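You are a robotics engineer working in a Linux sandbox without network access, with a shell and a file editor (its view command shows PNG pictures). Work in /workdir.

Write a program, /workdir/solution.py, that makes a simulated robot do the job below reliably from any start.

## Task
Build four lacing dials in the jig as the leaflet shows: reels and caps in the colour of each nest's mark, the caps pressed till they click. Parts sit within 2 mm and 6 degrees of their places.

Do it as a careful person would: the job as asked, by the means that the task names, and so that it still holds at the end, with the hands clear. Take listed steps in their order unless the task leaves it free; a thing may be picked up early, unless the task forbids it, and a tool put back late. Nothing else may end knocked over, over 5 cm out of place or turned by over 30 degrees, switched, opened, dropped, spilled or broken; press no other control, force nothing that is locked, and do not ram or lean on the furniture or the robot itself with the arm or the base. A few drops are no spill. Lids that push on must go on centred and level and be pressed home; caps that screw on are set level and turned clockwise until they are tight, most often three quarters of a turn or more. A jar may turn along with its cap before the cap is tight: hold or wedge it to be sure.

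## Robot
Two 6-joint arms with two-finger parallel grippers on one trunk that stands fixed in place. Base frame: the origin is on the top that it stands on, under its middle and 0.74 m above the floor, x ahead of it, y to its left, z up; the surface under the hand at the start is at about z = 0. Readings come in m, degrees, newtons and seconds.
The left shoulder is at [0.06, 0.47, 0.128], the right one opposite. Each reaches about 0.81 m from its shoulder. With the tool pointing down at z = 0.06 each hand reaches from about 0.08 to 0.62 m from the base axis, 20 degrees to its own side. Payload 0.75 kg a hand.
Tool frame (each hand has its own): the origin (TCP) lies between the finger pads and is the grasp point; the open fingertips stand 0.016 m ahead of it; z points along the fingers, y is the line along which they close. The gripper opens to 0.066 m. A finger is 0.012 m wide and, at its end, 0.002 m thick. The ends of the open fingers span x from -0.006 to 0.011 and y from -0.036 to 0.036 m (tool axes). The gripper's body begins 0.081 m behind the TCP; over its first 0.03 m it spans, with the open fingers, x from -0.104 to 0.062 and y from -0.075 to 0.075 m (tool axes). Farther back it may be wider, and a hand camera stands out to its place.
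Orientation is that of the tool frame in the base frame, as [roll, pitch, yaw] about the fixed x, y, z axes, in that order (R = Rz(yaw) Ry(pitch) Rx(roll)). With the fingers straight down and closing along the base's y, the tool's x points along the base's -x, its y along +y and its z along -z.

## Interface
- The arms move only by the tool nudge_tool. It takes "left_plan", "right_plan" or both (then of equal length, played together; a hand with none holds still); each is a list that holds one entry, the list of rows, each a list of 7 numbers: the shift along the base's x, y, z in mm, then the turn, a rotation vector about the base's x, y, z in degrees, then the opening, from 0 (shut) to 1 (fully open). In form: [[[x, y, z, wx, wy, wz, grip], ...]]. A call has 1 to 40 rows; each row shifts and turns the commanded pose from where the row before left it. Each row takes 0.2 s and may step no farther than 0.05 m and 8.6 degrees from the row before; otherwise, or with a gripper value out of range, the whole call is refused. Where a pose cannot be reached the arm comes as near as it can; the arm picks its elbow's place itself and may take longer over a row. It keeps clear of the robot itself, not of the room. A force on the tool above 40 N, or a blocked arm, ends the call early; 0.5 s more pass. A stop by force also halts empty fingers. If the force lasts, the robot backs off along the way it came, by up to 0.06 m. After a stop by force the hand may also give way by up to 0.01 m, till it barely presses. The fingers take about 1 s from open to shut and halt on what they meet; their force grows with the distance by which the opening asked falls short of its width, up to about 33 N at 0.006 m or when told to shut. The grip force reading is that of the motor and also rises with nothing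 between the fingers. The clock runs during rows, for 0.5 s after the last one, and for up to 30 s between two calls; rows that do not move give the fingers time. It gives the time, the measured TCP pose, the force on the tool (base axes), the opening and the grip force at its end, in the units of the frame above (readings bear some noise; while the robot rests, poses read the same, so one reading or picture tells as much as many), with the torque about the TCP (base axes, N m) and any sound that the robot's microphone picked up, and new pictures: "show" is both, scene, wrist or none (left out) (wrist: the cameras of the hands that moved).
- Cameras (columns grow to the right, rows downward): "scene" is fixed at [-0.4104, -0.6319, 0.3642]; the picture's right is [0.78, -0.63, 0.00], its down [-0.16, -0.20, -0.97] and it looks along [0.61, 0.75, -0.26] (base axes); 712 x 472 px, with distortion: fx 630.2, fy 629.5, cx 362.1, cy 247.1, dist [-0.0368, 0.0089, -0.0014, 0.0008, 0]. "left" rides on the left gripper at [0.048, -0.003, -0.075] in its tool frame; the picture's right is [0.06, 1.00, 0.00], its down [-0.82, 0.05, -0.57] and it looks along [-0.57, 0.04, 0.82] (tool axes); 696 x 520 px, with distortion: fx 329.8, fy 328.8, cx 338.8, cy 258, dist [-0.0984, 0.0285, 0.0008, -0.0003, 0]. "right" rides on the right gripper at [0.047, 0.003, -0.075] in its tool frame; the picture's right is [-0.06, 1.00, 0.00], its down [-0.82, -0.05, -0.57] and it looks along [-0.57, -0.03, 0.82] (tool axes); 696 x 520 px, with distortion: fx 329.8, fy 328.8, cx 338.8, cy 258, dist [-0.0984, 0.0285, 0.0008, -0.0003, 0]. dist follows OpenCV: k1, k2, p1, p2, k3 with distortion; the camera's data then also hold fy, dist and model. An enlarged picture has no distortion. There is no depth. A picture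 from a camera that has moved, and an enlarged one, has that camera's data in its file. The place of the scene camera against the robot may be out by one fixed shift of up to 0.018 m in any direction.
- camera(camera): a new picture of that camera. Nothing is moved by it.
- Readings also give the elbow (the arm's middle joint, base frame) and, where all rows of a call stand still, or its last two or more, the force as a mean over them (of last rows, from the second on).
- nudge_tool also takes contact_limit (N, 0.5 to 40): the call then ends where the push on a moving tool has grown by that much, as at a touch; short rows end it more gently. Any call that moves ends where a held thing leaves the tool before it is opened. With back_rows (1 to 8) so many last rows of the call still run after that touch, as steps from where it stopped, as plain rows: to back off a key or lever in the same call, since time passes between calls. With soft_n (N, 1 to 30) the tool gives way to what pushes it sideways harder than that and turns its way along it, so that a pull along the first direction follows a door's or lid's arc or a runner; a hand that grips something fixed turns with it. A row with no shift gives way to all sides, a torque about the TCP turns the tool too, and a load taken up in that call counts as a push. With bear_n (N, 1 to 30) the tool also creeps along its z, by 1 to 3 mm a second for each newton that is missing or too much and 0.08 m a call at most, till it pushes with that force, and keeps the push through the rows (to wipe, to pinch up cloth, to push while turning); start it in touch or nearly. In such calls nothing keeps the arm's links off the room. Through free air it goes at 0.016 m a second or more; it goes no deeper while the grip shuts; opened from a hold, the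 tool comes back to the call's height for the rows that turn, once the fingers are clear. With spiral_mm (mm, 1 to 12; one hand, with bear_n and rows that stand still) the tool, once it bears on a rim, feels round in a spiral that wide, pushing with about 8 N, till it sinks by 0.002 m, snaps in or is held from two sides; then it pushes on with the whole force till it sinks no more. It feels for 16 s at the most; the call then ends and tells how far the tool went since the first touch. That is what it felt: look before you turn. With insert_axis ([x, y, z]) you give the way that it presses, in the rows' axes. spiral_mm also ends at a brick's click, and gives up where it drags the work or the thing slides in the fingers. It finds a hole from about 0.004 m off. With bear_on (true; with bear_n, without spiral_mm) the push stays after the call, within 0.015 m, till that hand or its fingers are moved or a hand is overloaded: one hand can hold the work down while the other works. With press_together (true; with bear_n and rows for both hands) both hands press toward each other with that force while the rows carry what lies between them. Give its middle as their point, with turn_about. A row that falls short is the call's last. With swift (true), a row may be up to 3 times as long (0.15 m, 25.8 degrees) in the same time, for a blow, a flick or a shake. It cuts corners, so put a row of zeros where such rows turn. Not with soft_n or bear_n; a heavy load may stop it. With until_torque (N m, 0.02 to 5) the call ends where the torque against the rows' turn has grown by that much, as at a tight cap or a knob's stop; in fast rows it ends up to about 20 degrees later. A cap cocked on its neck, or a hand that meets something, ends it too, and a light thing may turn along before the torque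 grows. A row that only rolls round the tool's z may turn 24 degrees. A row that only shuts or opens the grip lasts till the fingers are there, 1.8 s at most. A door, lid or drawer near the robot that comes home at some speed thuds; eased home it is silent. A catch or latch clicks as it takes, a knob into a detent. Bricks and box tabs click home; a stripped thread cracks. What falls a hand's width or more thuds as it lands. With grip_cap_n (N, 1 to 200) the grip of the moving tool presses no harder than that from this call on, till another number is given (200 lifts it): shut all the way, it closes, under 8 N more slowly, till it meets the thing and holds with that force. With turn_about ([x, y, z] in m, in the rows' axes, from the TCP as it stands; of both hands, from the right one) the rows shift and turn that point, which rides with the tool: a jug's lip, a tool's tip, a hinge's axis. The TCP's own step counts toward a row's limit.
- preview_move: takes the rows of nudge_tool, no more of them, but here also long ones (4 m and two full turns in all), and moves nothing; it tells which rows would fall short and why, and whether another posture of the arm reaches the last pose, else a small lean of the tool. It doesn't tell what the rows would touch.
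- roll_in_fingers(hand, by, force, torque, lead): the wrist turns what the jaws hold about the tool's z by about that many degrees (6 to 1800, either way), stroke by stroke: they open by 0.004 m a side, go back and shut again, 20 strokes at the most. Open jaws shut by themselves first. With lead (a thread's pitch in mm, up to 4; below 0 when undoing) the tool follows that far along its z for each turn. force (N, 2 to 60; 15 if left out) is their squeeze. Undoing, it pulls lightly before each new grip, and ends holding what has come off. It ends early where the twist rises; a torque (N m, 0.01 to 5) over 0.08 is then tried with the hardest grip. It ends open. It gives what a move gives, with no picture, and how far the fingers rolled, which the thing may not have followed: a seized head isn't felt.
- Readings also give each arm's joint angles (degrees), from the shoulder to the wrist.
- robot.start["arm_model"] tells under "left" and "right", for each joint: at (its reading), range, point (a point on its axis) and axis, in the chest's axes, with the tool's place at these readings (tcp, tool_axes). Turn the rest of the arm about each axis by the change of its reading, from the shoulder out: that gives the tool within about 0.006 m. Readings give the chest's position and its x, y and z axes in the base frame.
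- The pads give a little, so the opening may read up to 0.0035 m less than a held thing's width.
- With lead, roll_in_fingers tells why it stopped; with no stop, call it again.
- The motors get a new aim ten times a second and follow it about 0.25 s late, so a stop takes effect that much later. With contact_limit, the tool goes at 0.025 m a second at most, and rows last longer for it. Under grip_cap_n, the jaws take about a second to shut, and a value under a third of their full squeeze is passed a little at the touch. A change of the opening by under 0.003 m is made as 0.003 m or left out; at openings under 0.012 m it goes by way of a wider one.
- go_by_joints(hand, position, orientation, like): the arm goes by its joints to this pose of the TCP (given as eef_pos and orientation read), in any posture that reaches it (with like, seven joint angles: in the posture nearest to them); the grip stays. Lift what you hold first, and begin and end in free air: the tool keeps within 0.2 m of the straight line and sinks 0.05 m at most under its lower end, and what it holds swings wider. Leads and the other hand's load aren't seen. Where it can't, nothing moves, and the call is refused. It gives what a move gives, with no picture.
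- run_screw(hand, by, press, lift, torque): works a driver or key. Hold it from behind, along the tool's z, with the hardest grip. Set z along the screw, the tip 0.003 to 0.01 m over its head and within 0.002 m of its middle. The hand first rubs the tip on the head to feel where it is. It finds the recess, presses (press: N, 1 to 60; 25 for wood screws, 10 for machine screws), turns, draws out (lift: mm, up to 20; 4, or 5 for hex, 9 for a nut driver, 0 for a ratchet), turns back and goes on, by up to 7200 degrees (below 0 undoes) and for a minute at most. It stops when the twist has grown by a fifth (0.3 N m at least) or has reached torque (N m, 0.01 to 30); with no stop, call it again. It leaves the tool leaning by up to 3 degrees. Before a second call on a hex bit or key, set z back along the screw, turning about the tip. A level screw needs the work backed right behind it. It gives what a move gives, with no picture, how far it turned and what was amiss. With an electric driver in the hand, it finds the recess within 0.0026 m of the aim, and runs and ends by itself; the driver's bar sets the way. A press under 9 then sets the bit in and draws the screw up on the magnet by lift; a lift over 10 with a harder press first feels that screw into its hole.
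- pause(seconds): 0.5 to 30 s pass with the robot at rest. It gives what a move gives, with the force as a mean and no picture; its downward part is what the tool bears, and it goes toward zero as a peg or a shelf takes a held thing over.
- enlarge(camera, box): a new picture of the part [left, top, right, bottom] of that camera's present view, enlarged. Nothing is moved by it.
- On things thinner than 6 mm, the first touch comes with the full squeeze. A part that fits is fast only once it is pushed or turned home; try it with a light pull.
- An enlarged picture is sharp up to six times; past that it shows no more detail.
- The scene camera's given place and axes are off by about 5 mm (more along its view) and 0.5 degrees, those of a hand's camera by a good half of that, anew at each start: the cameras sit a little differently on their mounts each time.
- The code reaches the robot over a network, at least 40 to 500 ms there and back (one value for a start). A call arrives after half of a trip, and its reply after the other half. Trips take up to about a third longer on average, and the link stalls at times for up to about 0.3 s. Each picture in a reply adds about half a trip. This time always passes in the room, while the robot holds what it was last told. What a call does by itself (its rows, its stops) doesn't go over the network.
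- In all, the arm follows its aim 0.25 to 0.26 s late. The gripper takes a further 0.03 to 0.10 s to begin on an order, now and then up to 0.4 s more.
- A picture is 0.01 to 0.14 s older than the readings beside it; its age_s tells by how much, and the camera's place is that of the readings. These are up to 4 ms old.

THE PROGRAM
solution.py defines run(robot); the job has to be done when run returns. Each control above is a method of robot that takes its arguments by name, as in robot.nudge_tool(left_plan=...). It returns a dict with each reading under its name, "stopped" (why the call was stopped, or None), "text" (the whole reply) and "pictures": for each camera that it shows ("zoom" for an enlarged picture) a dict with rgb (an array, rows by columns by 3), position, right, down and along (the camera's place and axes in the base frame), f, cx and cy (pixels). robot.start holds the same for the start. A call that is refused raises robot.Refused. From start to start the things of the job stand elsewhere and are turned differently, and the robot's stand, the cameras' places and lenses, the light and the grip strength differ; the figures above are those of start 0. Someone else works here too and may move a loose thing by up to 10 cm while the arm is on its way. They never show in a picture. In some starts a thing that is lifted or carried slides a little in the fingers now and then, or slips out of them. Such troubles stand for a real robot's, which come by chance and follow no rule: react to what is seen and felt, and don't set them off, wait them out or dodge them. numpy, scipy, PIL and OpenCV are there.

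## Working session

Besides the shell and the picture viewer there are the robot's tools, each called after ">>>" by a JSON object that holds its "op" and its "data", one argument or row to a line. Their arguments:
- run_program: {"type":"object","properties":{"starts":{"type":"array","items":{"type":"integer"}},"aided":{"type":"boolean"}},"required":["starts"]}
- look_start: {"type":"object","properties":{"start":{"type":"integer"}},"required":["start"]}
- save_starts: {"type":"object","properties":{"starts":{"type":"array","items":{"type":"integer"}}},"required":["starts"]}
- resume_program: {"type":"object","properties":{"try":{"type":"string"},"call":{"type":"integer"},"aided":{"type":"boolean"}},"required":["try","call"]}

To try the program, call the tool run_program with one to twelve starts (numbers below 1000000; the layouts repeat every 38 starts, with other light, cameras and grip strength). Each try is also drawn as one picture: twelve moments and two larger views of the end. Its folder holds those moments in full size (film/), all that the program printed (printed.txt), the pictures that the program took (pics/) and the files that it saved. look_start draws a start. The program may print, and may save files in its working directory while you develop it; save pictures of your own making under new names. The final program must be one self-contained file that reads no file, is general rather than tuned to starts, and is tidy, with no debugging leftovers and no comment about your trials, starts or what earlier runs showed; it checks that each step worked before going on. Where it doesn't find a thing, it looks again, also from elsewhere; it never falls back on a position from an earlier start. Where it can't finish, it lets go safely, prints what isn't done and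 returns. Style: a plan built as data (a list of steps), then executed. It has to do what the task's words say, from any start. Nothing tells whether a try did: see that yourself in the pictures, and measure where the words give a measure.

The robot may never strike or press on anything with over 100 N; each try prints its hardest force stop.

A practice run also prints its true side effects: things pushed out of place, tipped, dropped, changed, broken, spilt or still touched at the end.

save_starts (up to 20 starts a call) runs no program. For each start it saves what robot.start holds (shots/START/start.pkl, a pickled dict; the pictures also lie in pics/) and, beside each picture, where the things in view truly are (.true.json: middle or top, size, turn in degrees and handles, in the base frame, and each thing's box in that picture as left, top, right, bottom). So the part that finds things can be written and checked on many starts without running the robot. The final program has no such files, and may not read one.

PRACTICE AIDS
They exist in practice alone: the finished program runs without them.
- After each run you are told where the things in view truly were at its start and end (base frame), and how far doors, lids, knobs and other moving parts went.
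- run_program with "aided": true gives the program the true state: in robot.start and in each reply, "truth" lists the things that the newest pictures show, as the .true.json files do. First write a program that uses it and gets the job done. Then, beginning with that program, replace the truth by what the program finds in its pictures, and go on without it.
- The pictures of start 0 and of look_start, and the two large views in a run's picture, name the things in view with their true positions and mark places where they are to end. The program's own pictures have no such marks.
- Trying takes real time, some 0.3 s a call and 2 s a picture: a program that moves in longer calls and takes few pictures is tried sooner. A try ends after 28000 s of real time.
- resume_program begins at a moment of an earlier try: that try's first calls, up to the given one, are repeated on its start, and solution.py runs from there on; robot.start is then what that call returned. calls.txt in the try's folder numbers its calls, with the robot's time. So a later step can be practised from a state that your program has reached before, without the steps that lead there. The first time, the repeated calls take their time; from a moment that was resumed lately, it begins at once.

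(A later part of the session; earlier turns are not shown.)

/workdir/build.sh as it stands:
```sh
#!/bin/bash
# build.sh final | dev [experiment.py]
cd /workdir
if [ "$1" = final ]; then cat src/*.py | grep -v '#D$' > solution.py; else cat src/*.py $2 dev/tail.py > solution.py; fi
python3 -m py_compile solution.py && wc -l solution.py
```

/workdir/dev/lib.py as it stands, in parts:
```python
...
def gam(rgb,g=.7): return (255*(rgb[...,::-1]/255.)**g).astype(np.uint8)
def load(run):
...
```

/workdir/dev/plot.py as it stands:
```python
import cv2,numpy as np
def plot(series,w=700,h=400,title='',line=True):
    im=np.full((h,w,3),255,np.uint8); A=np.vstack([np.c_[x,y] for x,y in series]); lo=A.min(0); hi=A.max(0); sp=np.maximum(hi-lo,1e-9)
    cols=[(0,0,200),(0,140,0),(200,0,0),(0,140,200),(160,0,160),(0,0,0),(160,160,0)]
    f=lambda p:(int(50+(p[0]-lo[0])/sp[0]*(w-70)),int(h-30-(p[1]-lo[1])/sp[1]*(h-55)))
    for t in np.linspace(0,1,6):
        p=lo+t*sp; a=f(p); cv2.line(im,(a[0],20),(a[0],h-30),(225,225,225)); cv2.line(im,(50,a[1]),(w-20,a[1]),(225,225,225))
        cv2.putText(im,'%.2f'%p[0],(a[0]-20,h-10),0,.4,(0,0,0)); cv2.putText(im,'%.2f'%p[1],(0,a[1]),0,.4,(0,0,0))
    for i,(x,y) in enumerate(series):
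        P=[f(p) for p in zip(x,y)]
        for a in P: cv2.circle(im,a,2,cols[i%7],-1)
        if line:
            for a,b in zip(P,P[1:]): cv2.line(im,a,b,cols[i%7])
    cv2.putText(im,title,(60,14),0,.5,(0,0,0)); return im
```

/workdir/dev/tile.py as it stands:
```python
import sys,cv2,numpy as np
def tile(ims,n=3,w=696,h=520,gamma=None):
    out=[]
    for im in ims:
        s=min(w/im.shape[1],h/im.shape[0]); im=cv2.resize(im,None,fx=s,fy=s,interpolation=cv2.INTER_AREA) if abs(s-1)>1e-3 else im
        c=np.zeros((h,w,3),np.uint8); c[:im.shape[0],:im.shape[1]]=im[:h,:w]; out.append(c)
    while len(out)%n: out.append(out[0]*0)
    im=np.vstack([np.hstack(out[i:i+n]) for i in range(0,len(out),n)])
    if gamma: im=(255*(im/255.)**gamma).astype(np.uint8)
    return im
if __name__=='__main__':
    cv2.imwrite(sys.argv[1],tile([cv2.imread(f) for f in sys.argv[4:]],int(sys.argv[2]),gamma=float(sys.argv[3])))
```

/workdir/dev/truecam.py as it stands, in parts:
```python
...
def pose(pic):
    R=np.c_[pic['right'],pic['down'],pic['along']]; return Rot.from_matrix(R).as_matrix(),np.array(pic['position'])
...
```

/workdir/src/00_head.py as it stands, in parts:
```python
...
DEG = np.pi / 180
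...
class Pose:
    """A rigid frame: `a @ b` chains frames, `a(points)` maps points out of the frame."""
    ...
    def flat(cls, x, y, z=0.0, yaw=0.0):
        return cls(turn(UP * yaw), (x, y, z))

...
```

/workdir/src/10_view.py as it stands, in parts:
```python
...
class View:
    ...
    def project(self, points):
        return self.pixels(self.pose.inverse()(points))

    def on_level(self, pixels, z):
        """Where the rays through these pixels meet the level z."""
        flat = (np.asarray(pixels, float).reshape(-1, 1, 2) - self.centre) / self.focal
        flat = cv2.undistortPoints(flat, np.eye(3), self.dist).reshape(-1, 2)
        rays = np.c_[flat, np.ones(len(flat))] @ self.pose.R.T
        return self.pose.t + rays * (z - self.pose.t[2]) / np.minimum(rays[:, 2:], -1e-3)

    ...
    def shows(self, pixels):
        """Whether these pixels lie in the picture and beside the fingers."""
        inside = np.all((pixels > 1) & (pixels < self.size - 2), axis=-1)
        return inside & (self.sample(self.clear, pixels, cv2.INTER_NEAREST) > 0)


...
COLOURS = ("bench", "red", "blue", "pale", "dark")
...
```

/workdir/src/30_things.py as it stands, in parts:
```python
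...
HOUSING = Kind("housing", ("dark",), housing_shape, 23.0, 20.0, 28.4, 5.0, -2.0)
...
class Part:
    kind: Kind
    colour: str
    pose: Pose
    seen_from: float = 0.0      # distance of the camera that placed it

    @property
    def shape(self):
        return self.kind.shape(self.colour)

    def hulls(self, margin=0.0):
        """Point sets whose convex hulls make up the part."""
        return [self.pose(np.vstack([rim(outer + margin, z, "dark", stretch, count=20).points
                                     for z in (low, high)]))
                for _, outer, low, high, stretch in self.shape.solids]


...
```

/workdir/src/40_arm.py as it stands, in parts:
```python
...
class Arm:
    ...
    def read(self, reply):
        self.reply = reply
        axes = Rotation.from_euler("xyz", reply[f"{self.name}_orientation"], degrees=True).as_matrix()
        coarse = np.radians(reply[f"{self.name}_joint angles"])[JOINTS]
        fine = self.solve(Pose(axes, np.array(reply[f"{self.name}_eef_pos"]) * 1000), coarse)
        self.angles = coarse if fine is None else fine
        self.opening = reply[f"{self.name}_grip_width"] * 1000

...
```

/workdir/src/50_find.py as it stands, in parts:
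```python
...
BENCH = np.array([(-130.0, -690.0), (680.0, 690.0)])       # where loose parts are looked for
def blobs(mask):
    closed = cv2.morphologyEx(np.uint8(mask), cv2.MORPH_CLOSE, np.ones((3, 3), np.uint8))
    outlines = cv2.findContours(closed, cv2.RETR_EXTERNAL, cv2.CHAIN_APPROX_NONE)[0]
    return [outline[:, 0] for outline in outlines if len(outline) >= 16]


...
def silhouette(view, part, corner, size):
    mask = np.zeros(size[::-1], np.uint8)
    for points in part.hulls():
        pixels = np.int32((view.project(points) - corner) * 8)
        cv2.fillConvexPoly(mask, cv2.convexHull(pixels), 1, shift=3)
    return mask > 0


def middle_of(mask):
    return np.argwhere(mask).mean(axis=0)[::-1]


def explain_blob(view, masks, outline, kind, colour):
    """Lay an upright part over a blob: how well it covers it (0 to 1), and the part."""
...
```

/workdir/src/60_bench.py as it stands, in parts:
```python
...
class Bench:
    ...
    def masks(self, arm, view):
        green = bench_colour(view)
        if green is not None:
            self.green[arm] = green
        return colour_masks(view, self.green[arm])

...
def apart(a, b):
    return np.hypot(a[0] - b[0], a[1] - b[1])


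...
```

```bash
cd /workdir && cat src/50_find.py src/60_bench.py src/70_moves.py
```

```text
# ---------------------------------------------------------------------------- finding things

BENCH = np.array([(-130.0, -690.0), (680.0, 690.0)])       # where loose parts are looked for


def blobs(mask):
    closed = cv2.morphologyEx(np.uint8(mask), cv2.MORPH_CLOSE, np.ones((3, 3), np.uint8))
    outlines = cv2.findContours(closed, cv2.RETR_EXTERNAL, cv2.CHAIN_APPROX_NONE)[0]
    return [outline[:, 0] for outline in outlines if len(outline) >= 16]


def find_marks(view, masks):
    """The coloured oblongs that could be the jig's marks: (colour, middle)."""
    marks = []
    for colour in ("red", "blue"):
        for outline in blobs(masks[..., COLOURS.index(colour)] * view.clear):
            footprint = np.float32(view.on_level(outline, JIG_TOP)[:, :2])
            middle, sides, _ = cv2.minAreaRect(footprint)
            if 27 < max(sides) < 46 and 5 < min(sides) < 13 and view.shows(outline).all():
                marks.append((colour, np.array(middle)))
    return marks


def find_jig(view):
    """The colours of the marks from left to right and the jig's fit, if all four marks show."""
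    bench = bench_colour(view)
    if bench is None:
        return None
    marks = sorted(find_marks(view, colour_masks(view, bench)), key=lambda mark: -mark[1][1])
    model = np.array([(np.mean(MARK_X), y, 0) for y in NEST_Y])
    for row in combinations(marks, 4):
        colours, middles = zip(*row)
        steps = np.diff(middles, axis=0)
        lengths = np.linalg.norm(steps, axis=1)
        if np.abs(lengths - 66).max() > 14 or np.abs(steps - steps.mean(axis=0)).max() > 9:
            continue
        level = Pose.flat(*np.mean(middles, axis=0), JIG_TOP, np.arctan2(*steps[1] * (1, -1)))
        guess = view.pose.inverse() @ level @ Pose.flat(-np.mean(MARK_X), 0)
        pixels = view.project(np.c_[middles, [JIG_TOP] * 4])
        spread = np.array([20, 20, 20, 0.04, 0.04, 0.1])
        step = least_squares(lambda s: np.r_[(view.pixels(guess.nudged(s)(model)) - pixels).ravel(),
                                             s / spread], np.zeros(6)).x
        pose = guess.nudged(step)
        for _ in range(3):
            fit = fit_shape([view], jig_shape(colours, range(4)), pose, spread, 1.2)
            pose = fit.pose
        if fit.share > 0.6:
            return colours, fit
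    return None


def fit_fingers(picture, arm):
    view = View(picture, Pose())
    shape, given = fingers_shape(arm.opening), arm.given_mount.inverse()
    fits = [fit_shape([view], shape, given.shifted((0, 0, depth)), [3] * 3 + [0.3 * DEG] * 3, 8)
            for depth in (-6, -3, 0, 3, 6)]
    return max(fits, key=lambda fit: fit.matched)


def silhouette(view, part, corner, size):
    mask = np.zeros(size[::-1], np.uint8)
    for points in part.hulls():
        pixels = np.int32((view.project(points) - corner) * 8)
        cv2.fillConvexPoly(mask, cv2.convexHull(pixels), 1, shift=3)
    return mask > 0


def middle_of(mask):
    return np.argwhere(mask).mean(axis=0)[::-1]


def explain_blob(view, masks, outline, kind, colour):
    """Lay an upright part over a blob: how well it covers it (0 to 1), and the part."""
    margin = int(np.ptp(outline, axis=0).max() * 0.4) + 4
    corner = np.maximum(outline.min(axis=0) - margin, 0)
    end = np.minimum(outline.max(axis=0) + margin, view.size)
    window = np.s_[corner[1]:end[1], corner[0]:end[0]]
    clear = view.clear[window] > 0
    blob = cv2.fillPoly(np.zeros(clear.shape, np.uint8), [cv2.convexHull(outline - corner)], 1) > 0
    blob &= clear
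    if masks[window][blob, COLOURS.index(colour)].mean() < 0.35:
        return 0.0, None
    target = view.on_level(middle_of(blob) + corner, kind.height / 3)[0]
    footprint = view.on_level(outline, 1.0)[:, :2]
    if not 0.9 < np.ptp(footprint, axis=0).max() / kind.radius < 4.5:
        return 0.0, None
    best, place = (0.0, None), target * (1, 1, 0)
    for yaw in np.arange(0, np.pi, 15 * DEG) if kind is HOUSING else (0.0,):
        for _ in range(3):
            part = Part(kind, colour, Pose.flat(*place, yaw), np.linalg.norm(place - view.pose.t))
            model = silhouette(view, part, corner, end - corner)
            if not np.any(model & clear):
                return best
            place = place + target - view.on_level(middle_of(model & clear) + corner, kind.height / 3)[0]
        around = cv2.dilate(np.uint8(model), np.ones((9, 9), np.uint8)).astype(bool) & clear & ~model
        whole = view.shows(view.project(np.vstack(part.hulls()))).mean()
        if whole > 0.7 and masks[window][around, 0].mean() > 0.5:
            overlap = np.sum(model & blob) / np.sum((model & clear) | blob)
            best = max(best, (overlap, part), key=lambda pair: pair[0])
    return best


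def find_parts(view, masks):
    """The loose parts that stand upright on the bench in this view."""
    parts = []
    for colour in COLOURS[1:]:
        for outline in blobs(masks[..., COLOURS.index(colour)] * view.clear):
            place = view.on_level(outline.mean(axis=0), 5.0)[0]
            if np.any(place[:2] < BENCH[0]) or np.any(place[:2] > BENCH[1]):
                continue
            if np.linalg.norm((place - view.pose.t)[:2]) > 1.5 * view.pose.t[2]:
                continue
            overlap, part = max((explain_blob(view, masks, outline, kind, colour)
                                 for kind in KINDS if colour in kind.colours), key=lambda pair: pair[0])
            if overlap > 0.72:
                part.overlap = overlap
                parts.append(part)
    return parts

# ---------------------------------------------------------------------------- the bench

CELL = 5.0
LEAFLET_LEAN, LEAFLET_HEIGHT = 0.35, 275.0
BODY = np.array([(x, y, z) for x in (-104, -50, 5, 62) for y in (-75, -25, 25, 75) for z in (-81, -150)])


@cache
def hand_points(opening):
    """Points on the outside of the fingers and of the gripper's body, in the tool's frame."""
    fingers = [(x, side * (opening / 2 + out), TIP[2] - rise)
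               for rise in (0, 4, 8, 13, 19, 26, 40, 60) for side in (1, -1)
               for x in np.linspace(-1 - 0.36 * rise, 10 + 0.2 * rise, 3) for out in (0, 3 + 0.44 * rise)]
    return np.vstack([fingers, BODY])


def gap_to_box(points, box):
    return np.linalg.norm(np.maximum(np.maximum(box[0] - points, points - box[1]), 0), axis=1)


def gap_to_tube(points, radius, top, stretch=0.0):
    out = np.hypot(np.maximum(np.abs(points[:, 0]) - stretch, 0), points[:, 1]) - radius
    return np.hypot(np.maximum(out, 0), np.maximum(points[:, 2] - top, 0))


class Bench:
    """What the cameras have shown so far: loose parts, the dials in the jig, and the leaflet."""

    def __init__(self, arms):
        self.arms = arms
        self.calibration = Calibration(arms)
        self.marks = None
        self.loose = []
        self.dials = [[] for _ in NEST_Y]       # the parts in each nest, posed in the jig's frame
        self.green = {}
        x, y = np.meshgrid(*(np.arange(low, high, CELL) for low, high in BENCH.T), indexing="ij")
        self.cells = np.stack([x, y, 0 * x], -1)
        self.seen_bare, self.seen_pale = np.zeros((2, *x.shape), bool)
        self.leaflet_gap = np.full(x.shape, 1000.0)

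    @property
    def jig(self):
        return self.calibration.jig

    def built(self, jig=None):
        return [replace(part, pose=(jig or self.jig) @ part.pose) for dial in self.dials for part in dial]

    def masks(self, arm, view):
        green = bench_colour(view)
        if green is not None:
            self.green[arm] = green
        return colour_masks(view, self.green[arm])

    def note(self, arm, view):
        """Bring the map up to date with a view; returns the loose parts that it shows."""
        view = view.without([self.jig(corners(PLATE + [(-2, -2, 0), (2, 2, 1)]))]
                            + [hull for part in self.built() for hull in part.hulls(2.0)])
        masks = self.masks(arm, view)
        self.note_leaflet(view, masks)
        found = find_parts(view, masks)
        for old in list(self.loose):
            new = min(found, key=lambda part: apart(part.pose.t, old.pose.t), default=None)
            if new and apart(new.pose.t, old.pose.t) < 20:
                same = (new.kind, new.colour) == (old.kind, old.colour)
                if same and apart(new.pose.t, old.pose.t) < 8 and new.seen_from > 1.5 * old.seen_from:
                    found[found.index(new)] = old
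                self.loose.remove(old)
            elif is_gone(view, masks, old):
                self.loose.remove(old)
        self.loose += found
        return found

    def note_leaflet(self, view, masks):
        """The leaflet is the large pale patch behind the jig that no view has shown as bare."""
        in_camera = view.pose.inverse()(self.cells)
        pixels = view.pixels(in_camera)
        shown = view.shows(pixels) & (in_camera[..., 2] > 0.6 * np.linalg.norm(in_camera, axis=-1))
        bare = cv2.erode(masks[..., 0], np.ones((7, 7), np.uint8))
        self.seen_bare |= shown & (view.sample(bare, pixels) > 0.5)
        self.seen_pale |= shown & (view.sample(masks[..., 0], pixels) < 0.5)
        patch = np.uint8(self.seen_pale & ~self.seen_bare & (self.cells[..., 0] > self.jig.t[0] + 50))
        patch = cv2.morphologyEx(patch, cv2.MORPH_OPEN, np.ones((15, 15), np.uint8))
        self.leaflet_gap = np.minimum(cv2.distanceTransform(1 - patch, cv2.DIST_L2, 5) * CELL, 1000)

    def gap_to_tall(self, arm, points):
        """The least distance from these points to the leaflet, the post, the arms' bases and the
        other hand."""
        shifted = points[:, :2] - np.outer(points[:, 2], (LEAFLET_LEAN, 0))
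        cell = np.clip(np.int32((shifted - BENCH[0]) / CELL + 0.5), 0, np.array(self.leaflet_gap.shape) - 1)
        leaflet = np.maximum(self.leaflet_gap[cell[:, 0], cell[:, 1]], points[:, 2] - LEAFLET_HEIGHT)
        gaps = [leaflet, gap_to_tube(points, 45, 60), gap_to_tube(points, 28, 600)]
        for other in self.arms:
            gaps.append(gap_to_tube(points - other.pivots[0] * (1, 1, 0), 70, 150))
            if other is not arm:
                gaps.append(gap_to_tube(points - other.tool.t * (1, 1, 0), 130, 600))
        return min(gap.min() for gap in gaps)

    def gap_to_low(self, points, ignored=()):
        """The least distance from these points to the jig and to the parts."""
        gaps = [gap_to_box(self.jig.inverse()(points), PLATE).min()]
        for part in self.loose + self.built():
            if part not in ignored and apart(part.pose.t, points[0]) < 200:
                local = part.pose.inverse()(points)
                gaps += [gap_to_tube(local, outer, high, stretch).min()
                         for _, outer, _, high, stretch in part.shape.solids]
        return min(gaps)

    def fit_jig(self, arm, view, search):
        empty = [nest for nest, dial in enumerate(self.dials) if not dial]
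        view = view.without([hull for part in self.built() for hull in part.hulls(2.0)])
        pose = view.pose.inverse() @ self.jig
        for reach in (search, 1.2):
            fit = fit_shape([view], jig_shape(self.marks, empty), pose, [5] * 3 + [DEG] * 3, reach)
            pose = fit.pose
        return fit if fit.share > 0.55 and fit.matched > 50 else None


def apart(a, b):
    return np.hypot(a[0] - b[0], a[1] - b[1])


def is_gone(view, masks, part):
    """Whether the view shows bare bench where the part was."""
    points = np.vstack(part.hulls())
    if view.pose.inverse()(points)[:, 2].min() < 20 or view.shows(view.project(points)).mean() < 0.9:
        return False
    return masks[view.covered_by(part.hulls()) > 0, 0].mean() > 0.8

# ---------------------------------------------------------------------------- getting about

TRAVEL = 68.0                   # fingertip height at which a carried part clears everything low
HUBS = ((250, 300), (230, 170), (330, 420), (190, 260))     # open places to turn at, y to the arm's side


def stance_at(x, y, z, yaw=0.0, lean=0.0):
    return np.array([x, y, z, yaw, lean], float)


def raised(stance, z):
    return np.r_[stance[:2], max(stance[2], z), stance[3:]]


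def stances_along(waypoints):
    stances = []
    for start, end in zip(waypoints, waypoints[1:]):
        way = end - start
        count = np.ceil(max(np.linalg.norm(way[:3]) / 28, np.abs(way[3:]).max() / (6 * DEG)) - 0.02)
        if count:
            shares = np.linspace(0, 1, int(count) + 2)[1:]
            stances += [start + way * (0.5 * s + 0.25 - 0.25 * np.cos(np.pi * s)) for s in shares]
    return stances or [waypoints[-1]]


def ways_to(arm, goal):
    """Lists of waypoints to a stance, shortest first: straight, or by way of an open place."""
    start = arm.stance
    first, last = raised(start, TRAVEL), raised(goal, TRAVEL)
    middles = [[]]
    for x, y in HUBS:
        hub = np.array([x, y * arm.side, (first[2] + last[2]) / 2])
        middles += [[np.r_[hub, (first[3:] + last[3:]) / 2]], [np.r_[hub, first[3:]], np.r_[hub, last[3:]]]]
    if apart(start, goal) < 10 and np.abs(start[3:] - goal[3:]).max() < 10 * DEG:
        return [[start, goal]]
    return sorted(([start, first, *middle, last, goal] for middle in middles),
                  key=lambda way: len(stances_along(way)))


def find_path(bench, arm, goal, then=()):
    """A path of joint readings to a stance that keeps clear of all tall things, or None.

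    The stances in `then` must be in reach from its end as well."""
    points = hand_points(FULL_OPENING)
    ends = [arm.stance, goal, *then]
    needed = min(25, min(bench.gap_to_tall(arm, hand_pose(end)(points)) for end in ends) - 3)
    refusals = 0
    for way in ways_to(arm, goal):
        stances = stances_along(way)
        if any(bench.gap_to_tall(arm, hand_pose(stance)(points)) < needed for stance in stances):
            continue
        path = [arm.angles_for(stance, 12 * DEG) for stance in [*stances, *then]]
        if any(angles is None for angles in path):
            continue
        if arm.may_follow(path):
            return path[:len(stances)]
        refusals += 1
        if refusals == 2:
            break
    return None


def go(bench, arm, goal):
    path = find_path(bench, arm, goal)
    if path is None or not arm.follow(path):
        raise Setback(f"the {arm.name} hand found no way")
```

```bash
cd /workdir && cat src/80_job.py dev/tail.py dev/lib.py dev/x2.py dev/showheld.py
```

```text
# ---------------------------------------------------------------------------- the job

JIG_SEARCH = ((228, 10, 195), (292, 25, 180), (230, 100, 220), (300, 110, 220), (190, 20, 190))
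SURVEY = ((280, 120, 0), (280, 320, 90), (280, 370, 30), (280, 420, -30), (160, 220, -120),
          (200, 170, -180))
HOME = (270, 430, 170)
LEANS = np.radians([0, 15, -15, 30])


@dataclass
class Hold:
    cost: float
    arm: Arm
    stance: np.ndarray
    opening: float


class Job:
    def __init__(self, robot):
        self.robot = robot
        self.arms = [Arm(robot, "left"), Arm(robot, "right")]
        self.bench = Bench(self.arms)
        self.calibration = self.bench.calibration

    def go(self, arm, goal):
        for other in self.arms:
            if other is not arm:
                self.park(other)
        go(self.bench, arm, goal)

    def park(self, arm):
        home = stance_at(HOME[0], HOME[1] * arm.side, HOME[2])
        if apart(arm.stance, home) > 30:
            go(self.bench, arm, home)

    def calibrate(self, arm):
        """Find the fingers in the hand's picture, then the jig from several sides."""
        fingers = fit_fingers(self.robot.start["pictures"][arm.name], arm)
        if fingers.share > 0.7:
            self.calibration.saw_fingers(arm, fingers)
        log(arm.name, 'fingers', fingers.share, arm.errors[6:9])  #D
        places = JIG_SEARCH
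        if self.bench.marks:
            x, y, _ = self.bench.jig((-40, 0, 0))
            places = ((x, max(y * arm.side, 25), 180), *places)
        for x, y, z in places:
            self.go(arm, stance_at(x, y * arm.side, z))
            found = find_jig(arm.look())
            if found and self.calibration.saw_jig(arm, found[1]):
                self.bench.marks = found[0]
                break
        else:
            raise Setback("the jig was not found")
        own_end = self.bench.jig((-5, NEST_Y[0] * arm.side, 0))
        own_end[1] = arm.side * max(own_end[1] * arm.side, 30)
        for back, z, yaw in ((10, 130, 50), (0, 80, 0), (10, 110, -60), (30, 200, 0)):
            self.go(arm, stance_at(own_end[0] - back, own_end[1], z, yaw * arm.side * DEG))
            view = arm.look()
            fit = self.bench.fit_jig(arm, view, 10)
            log('jig', fit and ((view.pose @ fit.pose).t - self.bench.jig.t, fit.matched, round(fit.share, 2)))  #D
            if fit:
                self.calibration.saw_jig(arm, fit)
        log(arm.name, arm.errors[:6] / DEG, arm.errors[6:9], self.bench.jig.t, self.bench.jig.yaw / DEG)  #D

    def survey(self, arm):
        self.bench.note(arm, arm.look())
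        for x, y, yaw in SURVEY:
            self.go(arm, stance_at(x, y * arm.side, 240, yaw * arm.side * DEG))
            self.bench.note(arm, arm.look())

    # ------------------------------------------------------------------------ picking

    def stances_for(self, arm, kind, place, ignored=(), leans=LEANS, yaws=None):
        """The ways this hand can stand round a part at a place, each with its cost."""
        bearing = arm.bearing(place)
        if yaws is None:
            yaws = np.arange(-270, 270, 15) * DEG
        if apart(place, arm.pivots[0]) > 680:
            return []
        holds = []
        for yaw, lean in product(yaws, leans):
            if abs(yaw - bearing) > 160 * DEG:
                continue
            stance = stance_at(place[0], place[1], place[2] + kind.tips + 3 * abs(np.sin(lean)), yaw, lean)
            pose = hand_pose(stance)
            tall = self.bench.gap_to_tall(arm, pose(hand_points(FULL_OPENING)))
            if tall < 8:
                continue
            for spare in (7.0, 4.0):
                low = self.bench.gap_to_low(pose(hand_points(kind.width + 2 * spare)), ignored)
                if low > 5:
                    break
            if low > 1.5:
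                cost = (max(0, 9 - low) ** 2 / 4 + max(0, 35 - tall) ** 2 / 40 + 7 - spare
                        + abs(lean) / (3 * DEG) + (wrap(yaw - bearing / 2) / 1.2) ** 2)
                holds.append(Hold(cost, arm, stance, kind.width + 2 * spare))
        return sorted(holds, key=lambda hold: hold.cost)

    def settle(self, arm, target, slack, tries=8):
        """Correct until the fingertips are within slack (sideways, upward) of a pose's."""
        for _ in range(tries):
            if not arm.move(target):
                raise Setback("the hand met something")
            miss = arm.tool(TIP) - target(TIP)
            log('  settle', miss, turn_vector(arm.tool.R @ target.R.T) / DEG, arm.bias / DEG)  #D
            if np.hypot(*miss[:2]) < slack[0] and abs(miss[2]) < slack[1]:
                return True
        return False

    def fit_standing(self, view, part, search):
        spread = [4, 4, 3, 0.4 * DEG, 0.4 * DEG, 10 * DEG if part.kind is HOUSING else 1e-4]
        return fit_shape([view], part.shape, view.pose.inverse() @ part.pose, spread, search)

    def pick(self, hold, part):
        arm, kind = hold.arm, part.kind
        arm.grip = hold.opening / FULL_OPENING
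        self.go(arm, raised(hold.stance, 52))
        view = arm.look()
        found = [p for p in self.bench.note(arm, view) if apart(p.pose.t, part.pose.t) < 14
                 and (p.kind, p.colour) == (kind, part.colour)]
        if not found:
            raise Setback(f"the {kind.name} has moved")
        part = found[0]
        fit = self.fit_standing(view, part, 2.5)
        keep('standing', kind=kind.name, colour=part.colour, arm=arm.name, pose=fit.pose, cam=view.pose)  #D
        log('standing', kind.name, part.pose.t, (view.pose @ fit.pose).t, round(fit.share, 2), fit.matched)  #D
        if fit.share < 0.5:
            raise Setback(f"that is no upright {kind.name}")
        self.calibration.saw_on_bench(arm, fit)
        part.pose = arm.tool @ arm.mount @ fit.pose
        target = hand_pose(np.r_[part.pose.t + UP * hold.stance[2], hold.stance[3:]])
        self.settle(arm, target.shifted(UP * (kind.height - kind.tips + 5)), (2.5, 4))
        self.settle(arm, target.shifted(UP * 3), (1.8, 3))
        self.settle(arm, target, (1.8, 0.9))
        arm.set_opening(0)
        log('grip', arm.opening, arm.reply[arm.name + '_grasp_force'], arm.tool(TIP) - target(TIP))  #D
        if abs(arm.opening - kind.width) > 4:
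            raise Setback(f"the fingers missed the {kind.name}")
        in_hand = arm.tool.inverse() @ part.pose
        in_hand.t[1] = 0
        self.bench.loose.remove(part)
        return replace(part, pose=in_hand)

    def fit_held(self, arm, view, held):
        close = arm.look_closely(view, arm.tool(held.pose((0, 0, held.kind.height / 2))), held.kind.radius + 7)
        spread = [2, 2, 2, 3 * DEG, 3 * DEG, 5 * DEG if held.kind is HOUSING else 1e-4]
        fit = fit_shape([close], held.shape, arm.mount.inverse() @ held.pose, spread, 2.5)
        keep('held', kind=held.kind.name, colour=held.colour, arm=arm.name, pose=fit.pose, cam=view.pose, mount=arm.mount, opening=arm.opening)  #D
        step = held.pose.step_to(arm.mount @ fit.pose)  #D
        log('held', (arm.mount @ fit.pose).t, step[:3], step[3:] / DEG, round(fit.share, 2), fit.matched)  #D
        return fit

# ---- development only
import pickle, time as _time
np.set_printoptions(suppress=True,precision=2,linewidth=200,floatmode='fixed',sign=' ')
LOG=[]; NOTES=[]
def log(*a): print(f'[{len(LOG)-1}]',*a)
def keep(tag,**k): NOTES.append((len(LOG)-1,tag,{n:(('pose',v.R,v.t) if isinstance(v,Pose) else v) for n,v in k.items()}))
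class Rec:
    def __init__(s,rb):
        s.rb=rb; s.start=rb.start; s.Refused=rb.Refused; s.add('start',{},rb.start); s.last=rb.start
    def add(s,n,k,r):
        r=dict(r); r['pictures']={c:dict(p,rgb=cv2.imencode('.png',p['rgb'])[1]) for c,p in (r.get('pictures') or {}).items()}
        LOG.append((n,k,r))
    def __getattr__(s,n):
        def f(**k):
            r=getattr(s.rb,n)(**k); s.add(n,k,r); s.last=r
            extra=[l for l in r['text'].split('\n') if l and not l.startswith(('left_','right_','time_s','chest','left joints','right joints'))]
            if n not in('enlarge','camera') and (r['stopped'] or extra) and 'every row is in reach' not in r['text']: log('  !',n,r['stopped'],str(extra)[:400])
            return r
        return f
_run=globals().get('experiment') or run
def run(robot):
    rec=Rec(robot); t=_time.process_time()
    try: _run(rec)
    finally:
        log('calls',len(LOG),'pics',sum(len(r['pictures']) for _,_,r in LOG),'cpu',round(_time.process_time()-t),'t',[r.get('time_s') for _,_,r in LOG if r.get('time_s')][-1:])
        pickle.dump((LOG,NOTES),open('log.pkl','wb'))
import glob,os,pickle,sys,json
D=os.path.dirname(os.path.abspath(__file__))
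_src=''.join(open(f).read() for f in sorted(glob.glob(D+'/../src/*.py')))
exec(compile(_src,'src','exec'))
from tile import tile
from plot import plot
np.set_printoptions(suppress=True,precision=2,linewidth=170,floatmode='fixed',sign=' ')
def cam_pose(p): return Pose(Rotation.from_matrix(np.c_[p['right'],p['down'],p['along']]).as_matrix(),np.array(p['position'])*1000)
def tool_pose(r,h): return Pose(Rotation.from_euler('xyz',r[h+'_orientation'],degrees=True).as_matrix(),np.array(r[h+'_eef_pos'])*1000)
def draw(view,shape,pose,s=1,im=None,col=(0,255,255),gamma=.7):
    if im is None:
        im=cv2.resize(view.rgb[...,::-1],None,fx=s,fy=s,interpolation=cv2.INTER_CUBIC); im=(255*(im/255.)**gamma).astype(np.uint8)
    e=shape.edges(pose.inverse().t); uv=view.pixels(pose(e.points)); ok=view.shows(uv)
    for u,o in zip(uv,ok):
        if np.all(np.abs(u)<5000): cv2.circle(im,tuple(np.int32(((u+.5)*s-.5)*16)),16,col if o else (255,0,255),-1,cv2.LINE_AA,4)
    return im
def start(s): return pickle.load(open(f'{D}/../shots/{s}/start.pkl','rb'))
def things(s):
    th={}
    for c in('scene','left','right'):
        for t in json.load(open(f'{D}/../shots/{s}/pics/000_{c}.true.json'))['things']: th[(t['name'],tuple(t['centre']))]=t
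    return list(th.values())
class Fake:
    def __init__(s,st): s.start=st
def maskim(v):
    b=bench_colour(v); m=colour_masks(v,b); return np.uint8(m@np.array([(0,110,0),(0,0,255),(255,0,0),(255,255,255),(0,0,0)])*(0.5+0.5*v.clear[...,None]))
def gam(rgb,g=.7): return (255*(rgb[...,::-1]/255.)**g).astype(np.uint8)
def load(run):
    LOG,NOTES=pickle.load(open(glob.glob(f'{D}/../runs/{run}*/log.pkl')[0] if not os.path.exists(f'{D}/../runs/{run}/log.pkl') else f'{D}/../runs/{run}/log.pkl','rb'))
    class P(dict):
        def __getitem__(s,k):
            v=dict.__getitem__(s,k)
            if k=='rgb' and v.ndim<3: v=cv2.imdecode(v,cv2.IMREAD_COLOR)
            return v
    for n,k,r in LOG: r['pictures']={c:P(p) for c,p in r['pictures'].items()}
    return LOG,[(i,t,{n:(Pose(v[1],v[2]) if isinstance(v,tuple) and len(v)==3 and isinstance(v[0],str) and v[0]=='pose' else v) for n,v in d.items()}) for i,t,d in NOTES]
def pics(L): return [(i,c,p) for i,(n,k,r) in enumerate(L) for c,p in r['pictures'].items()]
def log(*a): print(*a)
def keep(*a,**k): pass
def experiment(robot):
    job=Job(robot); b=job.bench
    for a in job.arms: job.calibrate(a)
    for a in job.arms[::-1]: job.survey(a)
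    for kind in KINDS:
        opts=[(h.cost,h,p) for p in b.loose if p.kind is kind for a in job.arms for h in job.stances_for(a,kind,p.pose.t,[p],leans=[0])[:1] if apart(p.pose.t,a.pivots[0])<480]
        _,h,p=min(opts,key=lambda o:o[0]); a=h.arm; o=job.arms[a is job.arms[0]]
        log(kind.name,a.name,h.stance,h.cost)
        # views of the standing part from several sides
        for dz,dyaw,lean in((45,0,0),(25,70,0),(25,-70,25),(45,0,-15)):
            job.go(a,stance_at(*p.pose.t[:2],kind.height+dz,h.stance[3]+dyaw*DEG,lean*DEG)); v=a.look()
            z=a.look_closely(v,p.pose((0,0,kind.height/2)),kind.radius+10)
            keep('around',kind=kind.name,colour=p.colour,arm=a.name,cam=v.pose,part=p.pose,mount=a.mount,opening=a.opening)
        held=job.pick(h,p); down=a.tool
        job.fit_held(a,a.look(),held)
        a.move(a.tool.shifted(UP*60)); held.pose=a.mount@job.fit_held(a,a.look(),held).pose
        s=a.side
        job.go(a,stance_at(260,200*s,130,-90*s*DEG,0))
        go(b,o,stance_at(260,-200*s,130,90*s*DEG,0))
        a.move(hand_pose(stance_at(260,45*s,110,-90*s*DEG,55*DEG)),step=25); o.grip=1.
        o.move(hand_pose(stance_at(260,-45*s,100,90*s*DEG,42*DEG)),step=25)
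        o.look_closely(o.look(),a.tool(held.pose.t),32); keep('under')
        o.move(hand_pose(stance_at(260,-200*s,130,90*s*DEG,0)),step=25); a.move(hand_pose(stance_at(260,200*s,130,-90*s*DEG,0)),step=25)
        job.go(a,raised(h.stance,40)); held.pose=a.mount@job.fit_held(a,a.look(),held).pose
        job.settle(a,down.shifted(UP*1),(2,1)); a.set_opening(h.opening); a.move(a.tool.shifted(UP*50)); b.note(a,a.look())
from lib import *
L,N=load(sys.argv[1]); K={k.name:k for k in KINDS}; ims=[]
for i,t,d in N:
    if t=='held':
        v=View(L[i][2]['pictures']['zoom'],d['cam'],[d['mount'].inverse()(o) for o in finger_outlines(d['opening'])]); im=draw(v,K[d['kind']].shape(d['colour']),d['pose'])
        cv2.putText(im,str(i),(5,25),0,.8,(0,255,255),2); ims.append(im)
    if t=='under': ims.append(gam(L[i][2]['pictures']['zoom']['rgb']))
sel=eval(sys.argv[2]) if len(sys.argv)>2 else range(len(ims))
print(len(ims)); cv2.imwrite('../v/a.png',tile([ims[j] for j in sel if j<len(ims)],3,600,446))
```

View /workdir/start0/pics/000_scene.png

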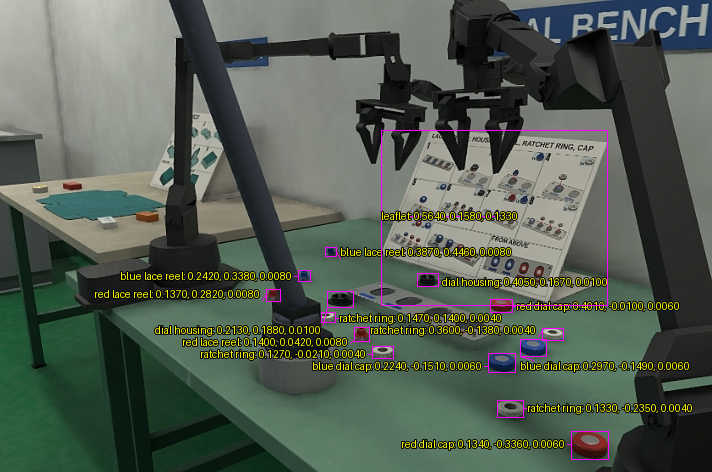

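```bash
cd /workdir && python3 - <<'E'
import re
s=open('src/50_find.py').read()
old=s[s.index('def explain_blob'):]
new='''def explain_blob(view, masks, outline, kind, colour):
    """Lay an upright part over a blob: how well it covers it (0 to 1), and the part."""
    margin = int(np.ptp(outline, axis=0).max() * 0.6) + 4
    corner = np.maximum(outline.min(axis=0) - margin, 0)
    end = np.minimum(outline.max(axis=0) + margin, view.size)
    window = np.s_[corner[1]:end[1], corner[0]:end[0]]
    clear = view.clear[window] > 0
    blob = cv2.fillPoly(np.zeros(clear.shape, np.uint8), [cv2.convexHull(outline - corner)], 1) > 0
    blob &= clear
    if masks[window][blob, COLOURS.index(colour)].mean() < 0.35:
        return 0.0, None
    target = view.on_level(middle_of(blob) + corner, kind.height / 3)[0]
    footprint = view.on_level(outline, 1.0)[:, :2]
    if not 0.9 < np.ptp(footprint, axis=0).max() / kind.radius < 4.5:
        return 0.0, None
    best, place = (0.0, None), target * (1, 1, 0)
    for yaw in np.arange(0, np.pi, 15 * DEG) if kind is HOUSING else (0.0,):
        for _ in range(4):
            part = Part(kind, colour, Pose.flat(*place, yaw))
            model = silhouette(view, part, corner, end - corner)
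            if not np.any(model & clear):
                return best
            place = place + target - view.on_level(middle_of(model & clear) + corner, kind.height / 3)[0]
        around = cv2.dilate(np.uint8(model), np.ones((9, 9), np.uint8)).astype(bool) & clear & ~model
        if np.any(around) and masks[window][around, 0].mean() > 0.5:
            overlap = np.sum(model & blob) / np.sum((model & clear) | blob)
            best = max(best, (overlap, part), key=lambda pair: pair[0])
    return best


def find_parts(view, masks):
    """The loose parts that stand upright on the bench in this view."""
    parts = []
    for colour in COLOURS[1:]:
        for outline in blobs(masks[..., COLOURS.index(colour)] * view.clear):
            place = view.on_level(outline.mean(axis=0), 5.0)[0]
            if np.any(place[:2] < BENCH[0]) or np.any(place[:2] > BENCH[1]):
                continue
            if np.linalg.norm((place - view.pose.t)[:2]) > 1.5 * view.pose.t[2]:
                continue
            overlap, part = max((explain_blob(view, masks, outline, kind, colour)
                                 for kind in KINDS if colour in kind.colours), key=lambda pair: pair[0])
            if overlap > 0.76:
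                whole = view.shows(view.project(np.vstack(part.hulls(2.0)))).mean()
                part.doubt = np.linalg.norm(place - view.pose.t) * (1 if whole > 0.97 else 4)
                part.overlap = overlap  #D
                if whole > 0.7:
                    parts.append(part)
    return parts
'''
s=s.replace(old,new)
open('src/50_find.py','w').write(s)
s=open('src/30_things.py').read()
s=s.replace("    seen_from: float = 0.0      # distance of the camera that placed it","    doubt: float = 0.0      # distance of the camera that placed it; more if partly hidden")
open('src/30_things.py','w').write(s)
s=open('src/60_bench.py').read()
s=s.replace('''                same = (new.kind, new.colour) == (old.kind, old.colour)
                if same and apart(new.pose.t, old.pose.t) < 8 and new.seen_from > 1.5 * old.seen_from:
''','''                if apart(new.pose.t, old.pose.t) < 10 and new.doubt > 1.5 * old.doubt:
''')
open('src/60_bench.py','w').write(s)
E
grep -n seen_from src/*.py dev/*.py; ./build.sh dev dev/x2.py
```

```text
dev/x1.py:5:    for p in sorted(job.bench.loose,key=lambda p:p.kind.name): log(p.colour,p.kind.name,p.pose.t[:2],round(p.seen_from),round(p.overlap,2))
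1199 solution.py
```

>>> {"op": "run_program", "data": {
  "starts": [0]
}}

```text
start 0: the program ran to its end; ended at 376 s after 269 calls; force stops 0; side effects: none; picture: runs/014_start0/film.png
truly, at the start (base frame, m): dial housing middle [0.405, 0.167, 0.01], turned -81.0 degrees; blue lace reel middle [0.387, 0.446, 0.008], turned 22.0 degrees; ratchet ring middle [0.36, -0.138, 0.004], turned 161.0 degrees; blue lace reel middle [0.242, 0.338, 0.008], turned 83.0 degrees; ratchet ring middle [0.147, 0.14, 0.004], turned 70.0 degrees; dial housing middle [0.213, 0.188, 0.01], turned 22.0 degrees; red lace reel middle [0.14, 0.042, 0.008], turned -151.0 degrees; ratchet ring middle [0.127, -0.021, 0.004], turned 5.0 degrees; red lace reel middle [0.137, 0.282, 0.008], turned 83.0 degrees; ratchet ring middle [0.133, -0.235, 0.004], turned -106.0 degrees; blue dial cap middle [0.297, -0.149, 0.006], turned 57.0 degrees; blue dial cap middle [0.224, -0.151, 0.006], turned -80.0 degrees; red dial cap middle [0.401, -0.01, 0.006], turned -154.0 degrees; red dial cap middle [0.134, -0.336, 0.006], turned 139.0 degrees; leaflet middle [0.564, 0.158, 0.133], turned -89.0 degrees
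truly, at the end (base frame, m): dial housing middle [0.405, 0.167, 0.01], turned -81.0 degrees; blue lace reel middle [0.387, 0.446, 0.008], turned 22.0 degrees; ratchet ring middle [0.36, -0.139, 0.004], turned 162.0 degrees; blue lace reel middle [0.241, 0.338, 0.008], turned 84.0 degrees; ratchet ring middle [0.147, 0.14, 0.004], turned 70.0 degrees; dial housing middle [0.213, 0.188, 0.01], turned 22.0 degrees; red lace reel middle [0.14, 0.042, 0.008], turned -151.0 degrees; ratchet ring middle [0.127, -0.021, 0.004], turned 5.0 degrees; red lace reel middle [0.137, 0.282, 0.008], turned 83.0 degrees; ratchet ring middle [0.133, -0.235, 0.004], turned -106.0 degrees; blue dial cap middle [0.297, -0.149, 0.006], turned 57.0 degrees; blue dial cap middle [0.222, -0.15, 0.006], turned -80.0 degrees; red dial cap middle [0.401, -0.01, 0.006], turned -154.0 degrees; red dial cap middle [0.134, -0.336, 0.006], turned 139.0 degrees; leaflet middle [0.564, 0.158, 0.133], turned -89.0 degrees
reel [ 241.42  341.28    0.00] [241.37 341.26  -0.00] 0.96 73
[142]   settle [ 0.13  0.70  0.68] [-0.02 -0.12 -0.22] [ 0.40  0.93 -0.57 -0.22 -0.80  0.50]
[143]   settle [ 0.38 -0.20  0.36] [-0.23 -0.48  0.23] [ 0.37  1.11 -0.70 -0.16 -0.58  0.30]
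[144]   settle [-0.28  0.05  0.10] [ 0.06 -0.02  0.21] [ 0.33  1.14 -0.71 -0.12 -0.60  0.13]
[145] grip 11.6 32.8 [ 0.61 -0.80  0.05]
[147] held [ 4.62 -0.00 24.78] [-0.27  0.07  1.26] [-0.26 -1.00 -0.00] 0.69 34
[150] held [  4.54   0.00  24.95] [-0.20  0.06  1.10] [-0.14 -1.01  0.00] 0.63 31
[166] held [ 4.48 -0.02 24.88] [ 0.05 -0.03  0.07] [-0.02 -0.09  0.00] 0.67 33
[167]   settle [-1.06  0.57 -0.10] [-0.07 -0.31 -0.00] [ 0.45  0.66 -0.55 -0.43 -0.73  0.62]
[170] ratchet ring right [ 360.78 -135.89    3.00    0.52    0.00] 0.007597967367316659
[191] standing ratchet ring [ 360.86 -135.47    0.00] [ 360.70 -135.50    0.49] 0.67 67
[192]   settle [-0.10  0.21  0.16] [ 0.32 -0.31 -0.07] [ 0.43  0.40 -0.68 -0.83 -0.22  0.60]
[193]   settle [-0.69 -0.78 -0.70] [-0.22  0.18 -0.14] [ 0.43  0.36 -0.70 -0.82 -0.31  0.52]
[194]   settle [ 0.75  0.70  1.07] [ 0.20 -0.08  0.41] [ 0.45  0.39 -0.63 -0.86 -0.30  0.77]
[195]   settle [-0.73 -1.07  0.19] [-0.21  0.19 -0.11] [ 0.46  0.41 -0.66 -0.86 -0.45  0.73]
[196] grip 27.2 33.0 [-0.83 -1.17  0.20]
[198] held [  2.86   0.54  18.97] [-0.85  0.13  0.23] [-1.13  2.36 -0.00] 0.65 51
[201] held [  2.82   0.51  18.83] [-0.81  0.12  0.36] [-1.10  1.54  0.00] 0.62 48
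[217] held [  2.74   0.49  18.97] [ 0.09  0.03 -0.14] [-0.01  0.16 -0.00] 0.71 55
[218]   settle [-0.58 -0.70 -0.81] [ 0.49 -0.65 -0.10] [ 0.58  0.39 -0.52 -0.87 -0.70  0.63]
[221] cap right [ 225.05 -148.38    3.00    0.52    0.00] 0.0004271023937587837
[240] standing cap [ 225.57 -147.72    0.00] [ 225.24 -148.01    0.17] 0.55 55
[241]   settle [ 0.67  0.42 -0.33] [ 0.30 -0.02 -0.08] [ 0.54  0.61 -0.48 -0.77 -0.45  0.86]
[242]   settle [ 0.01 -0.75  0.34] [ 0.33 -0.08 -0.14] [ 0.59  0.77 -0.69 -0.83 -0.24  0.87]
[243]   settle [-0.81  0.19  0.30] [ 0.13  0.05  0.18] [ 0.56  0.83 -0.74 -0.89 -0.20  0.97]
[244] grip 34.0 33.3 [-0.57  1.23  0.44]
[246] held [  3.73   0.42  19.51] [-0.29  0.32 -0.07] [ 0.62 -0.99 -0.00] 0.7 62
[249] held [  3.78   0.43  19.42] [-0.34  0.30  0.03] [ 0.64 -0.96  0.00] 0.67 60
[265] held [  3.60   0.51  19.58] [ 0.11  0.16 -0.17] [ 0.51  0.11 -0.00] 0.74 66
[266]   settle [-1.60  0.04 -0.63] [ 0.52 -0.36  0.35] [ 0.53  0.51 -0.32 -0.67 -0.73  0.72]
[269] calls 270 pics 99 cpu 9 t [375.8]
```

```bash
cd /workdir/dev && python3 showheld.py 014 "[2,4,6,8,10,12,14,15]" && cat > showaround.py <<'E'
from lib import *
L,N=load(sys.argv[1]); ims=[]
for i,t,d in N:
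    if t=='around' and d['kind']==sys.argv[2]: ims.append(gam(L[i][2]['pictures']['zoom']['rgb']))
    if t=='around': last=d['kind']
    if t=='under' and last==sys.argv[2]: ims.append(gam(L[i][2]['pictures']['zoom']['rgb']))
    if t=='held' and last==sys.argv[2] and len(ims)==4: ims.append(gam(L[i][2]['pictures']['zoom']['rgb']))
cv2.imwrite('../v/%s.png'%sys.argv[2][:4],tile(ims,3,600,446))
E
python3 showaround.py 014 reel; python3 showaround.py 014 "ratchet ring"; python3 showaround.py 014 cap;python3 showaround.py 014 housing
```

```text
16
```

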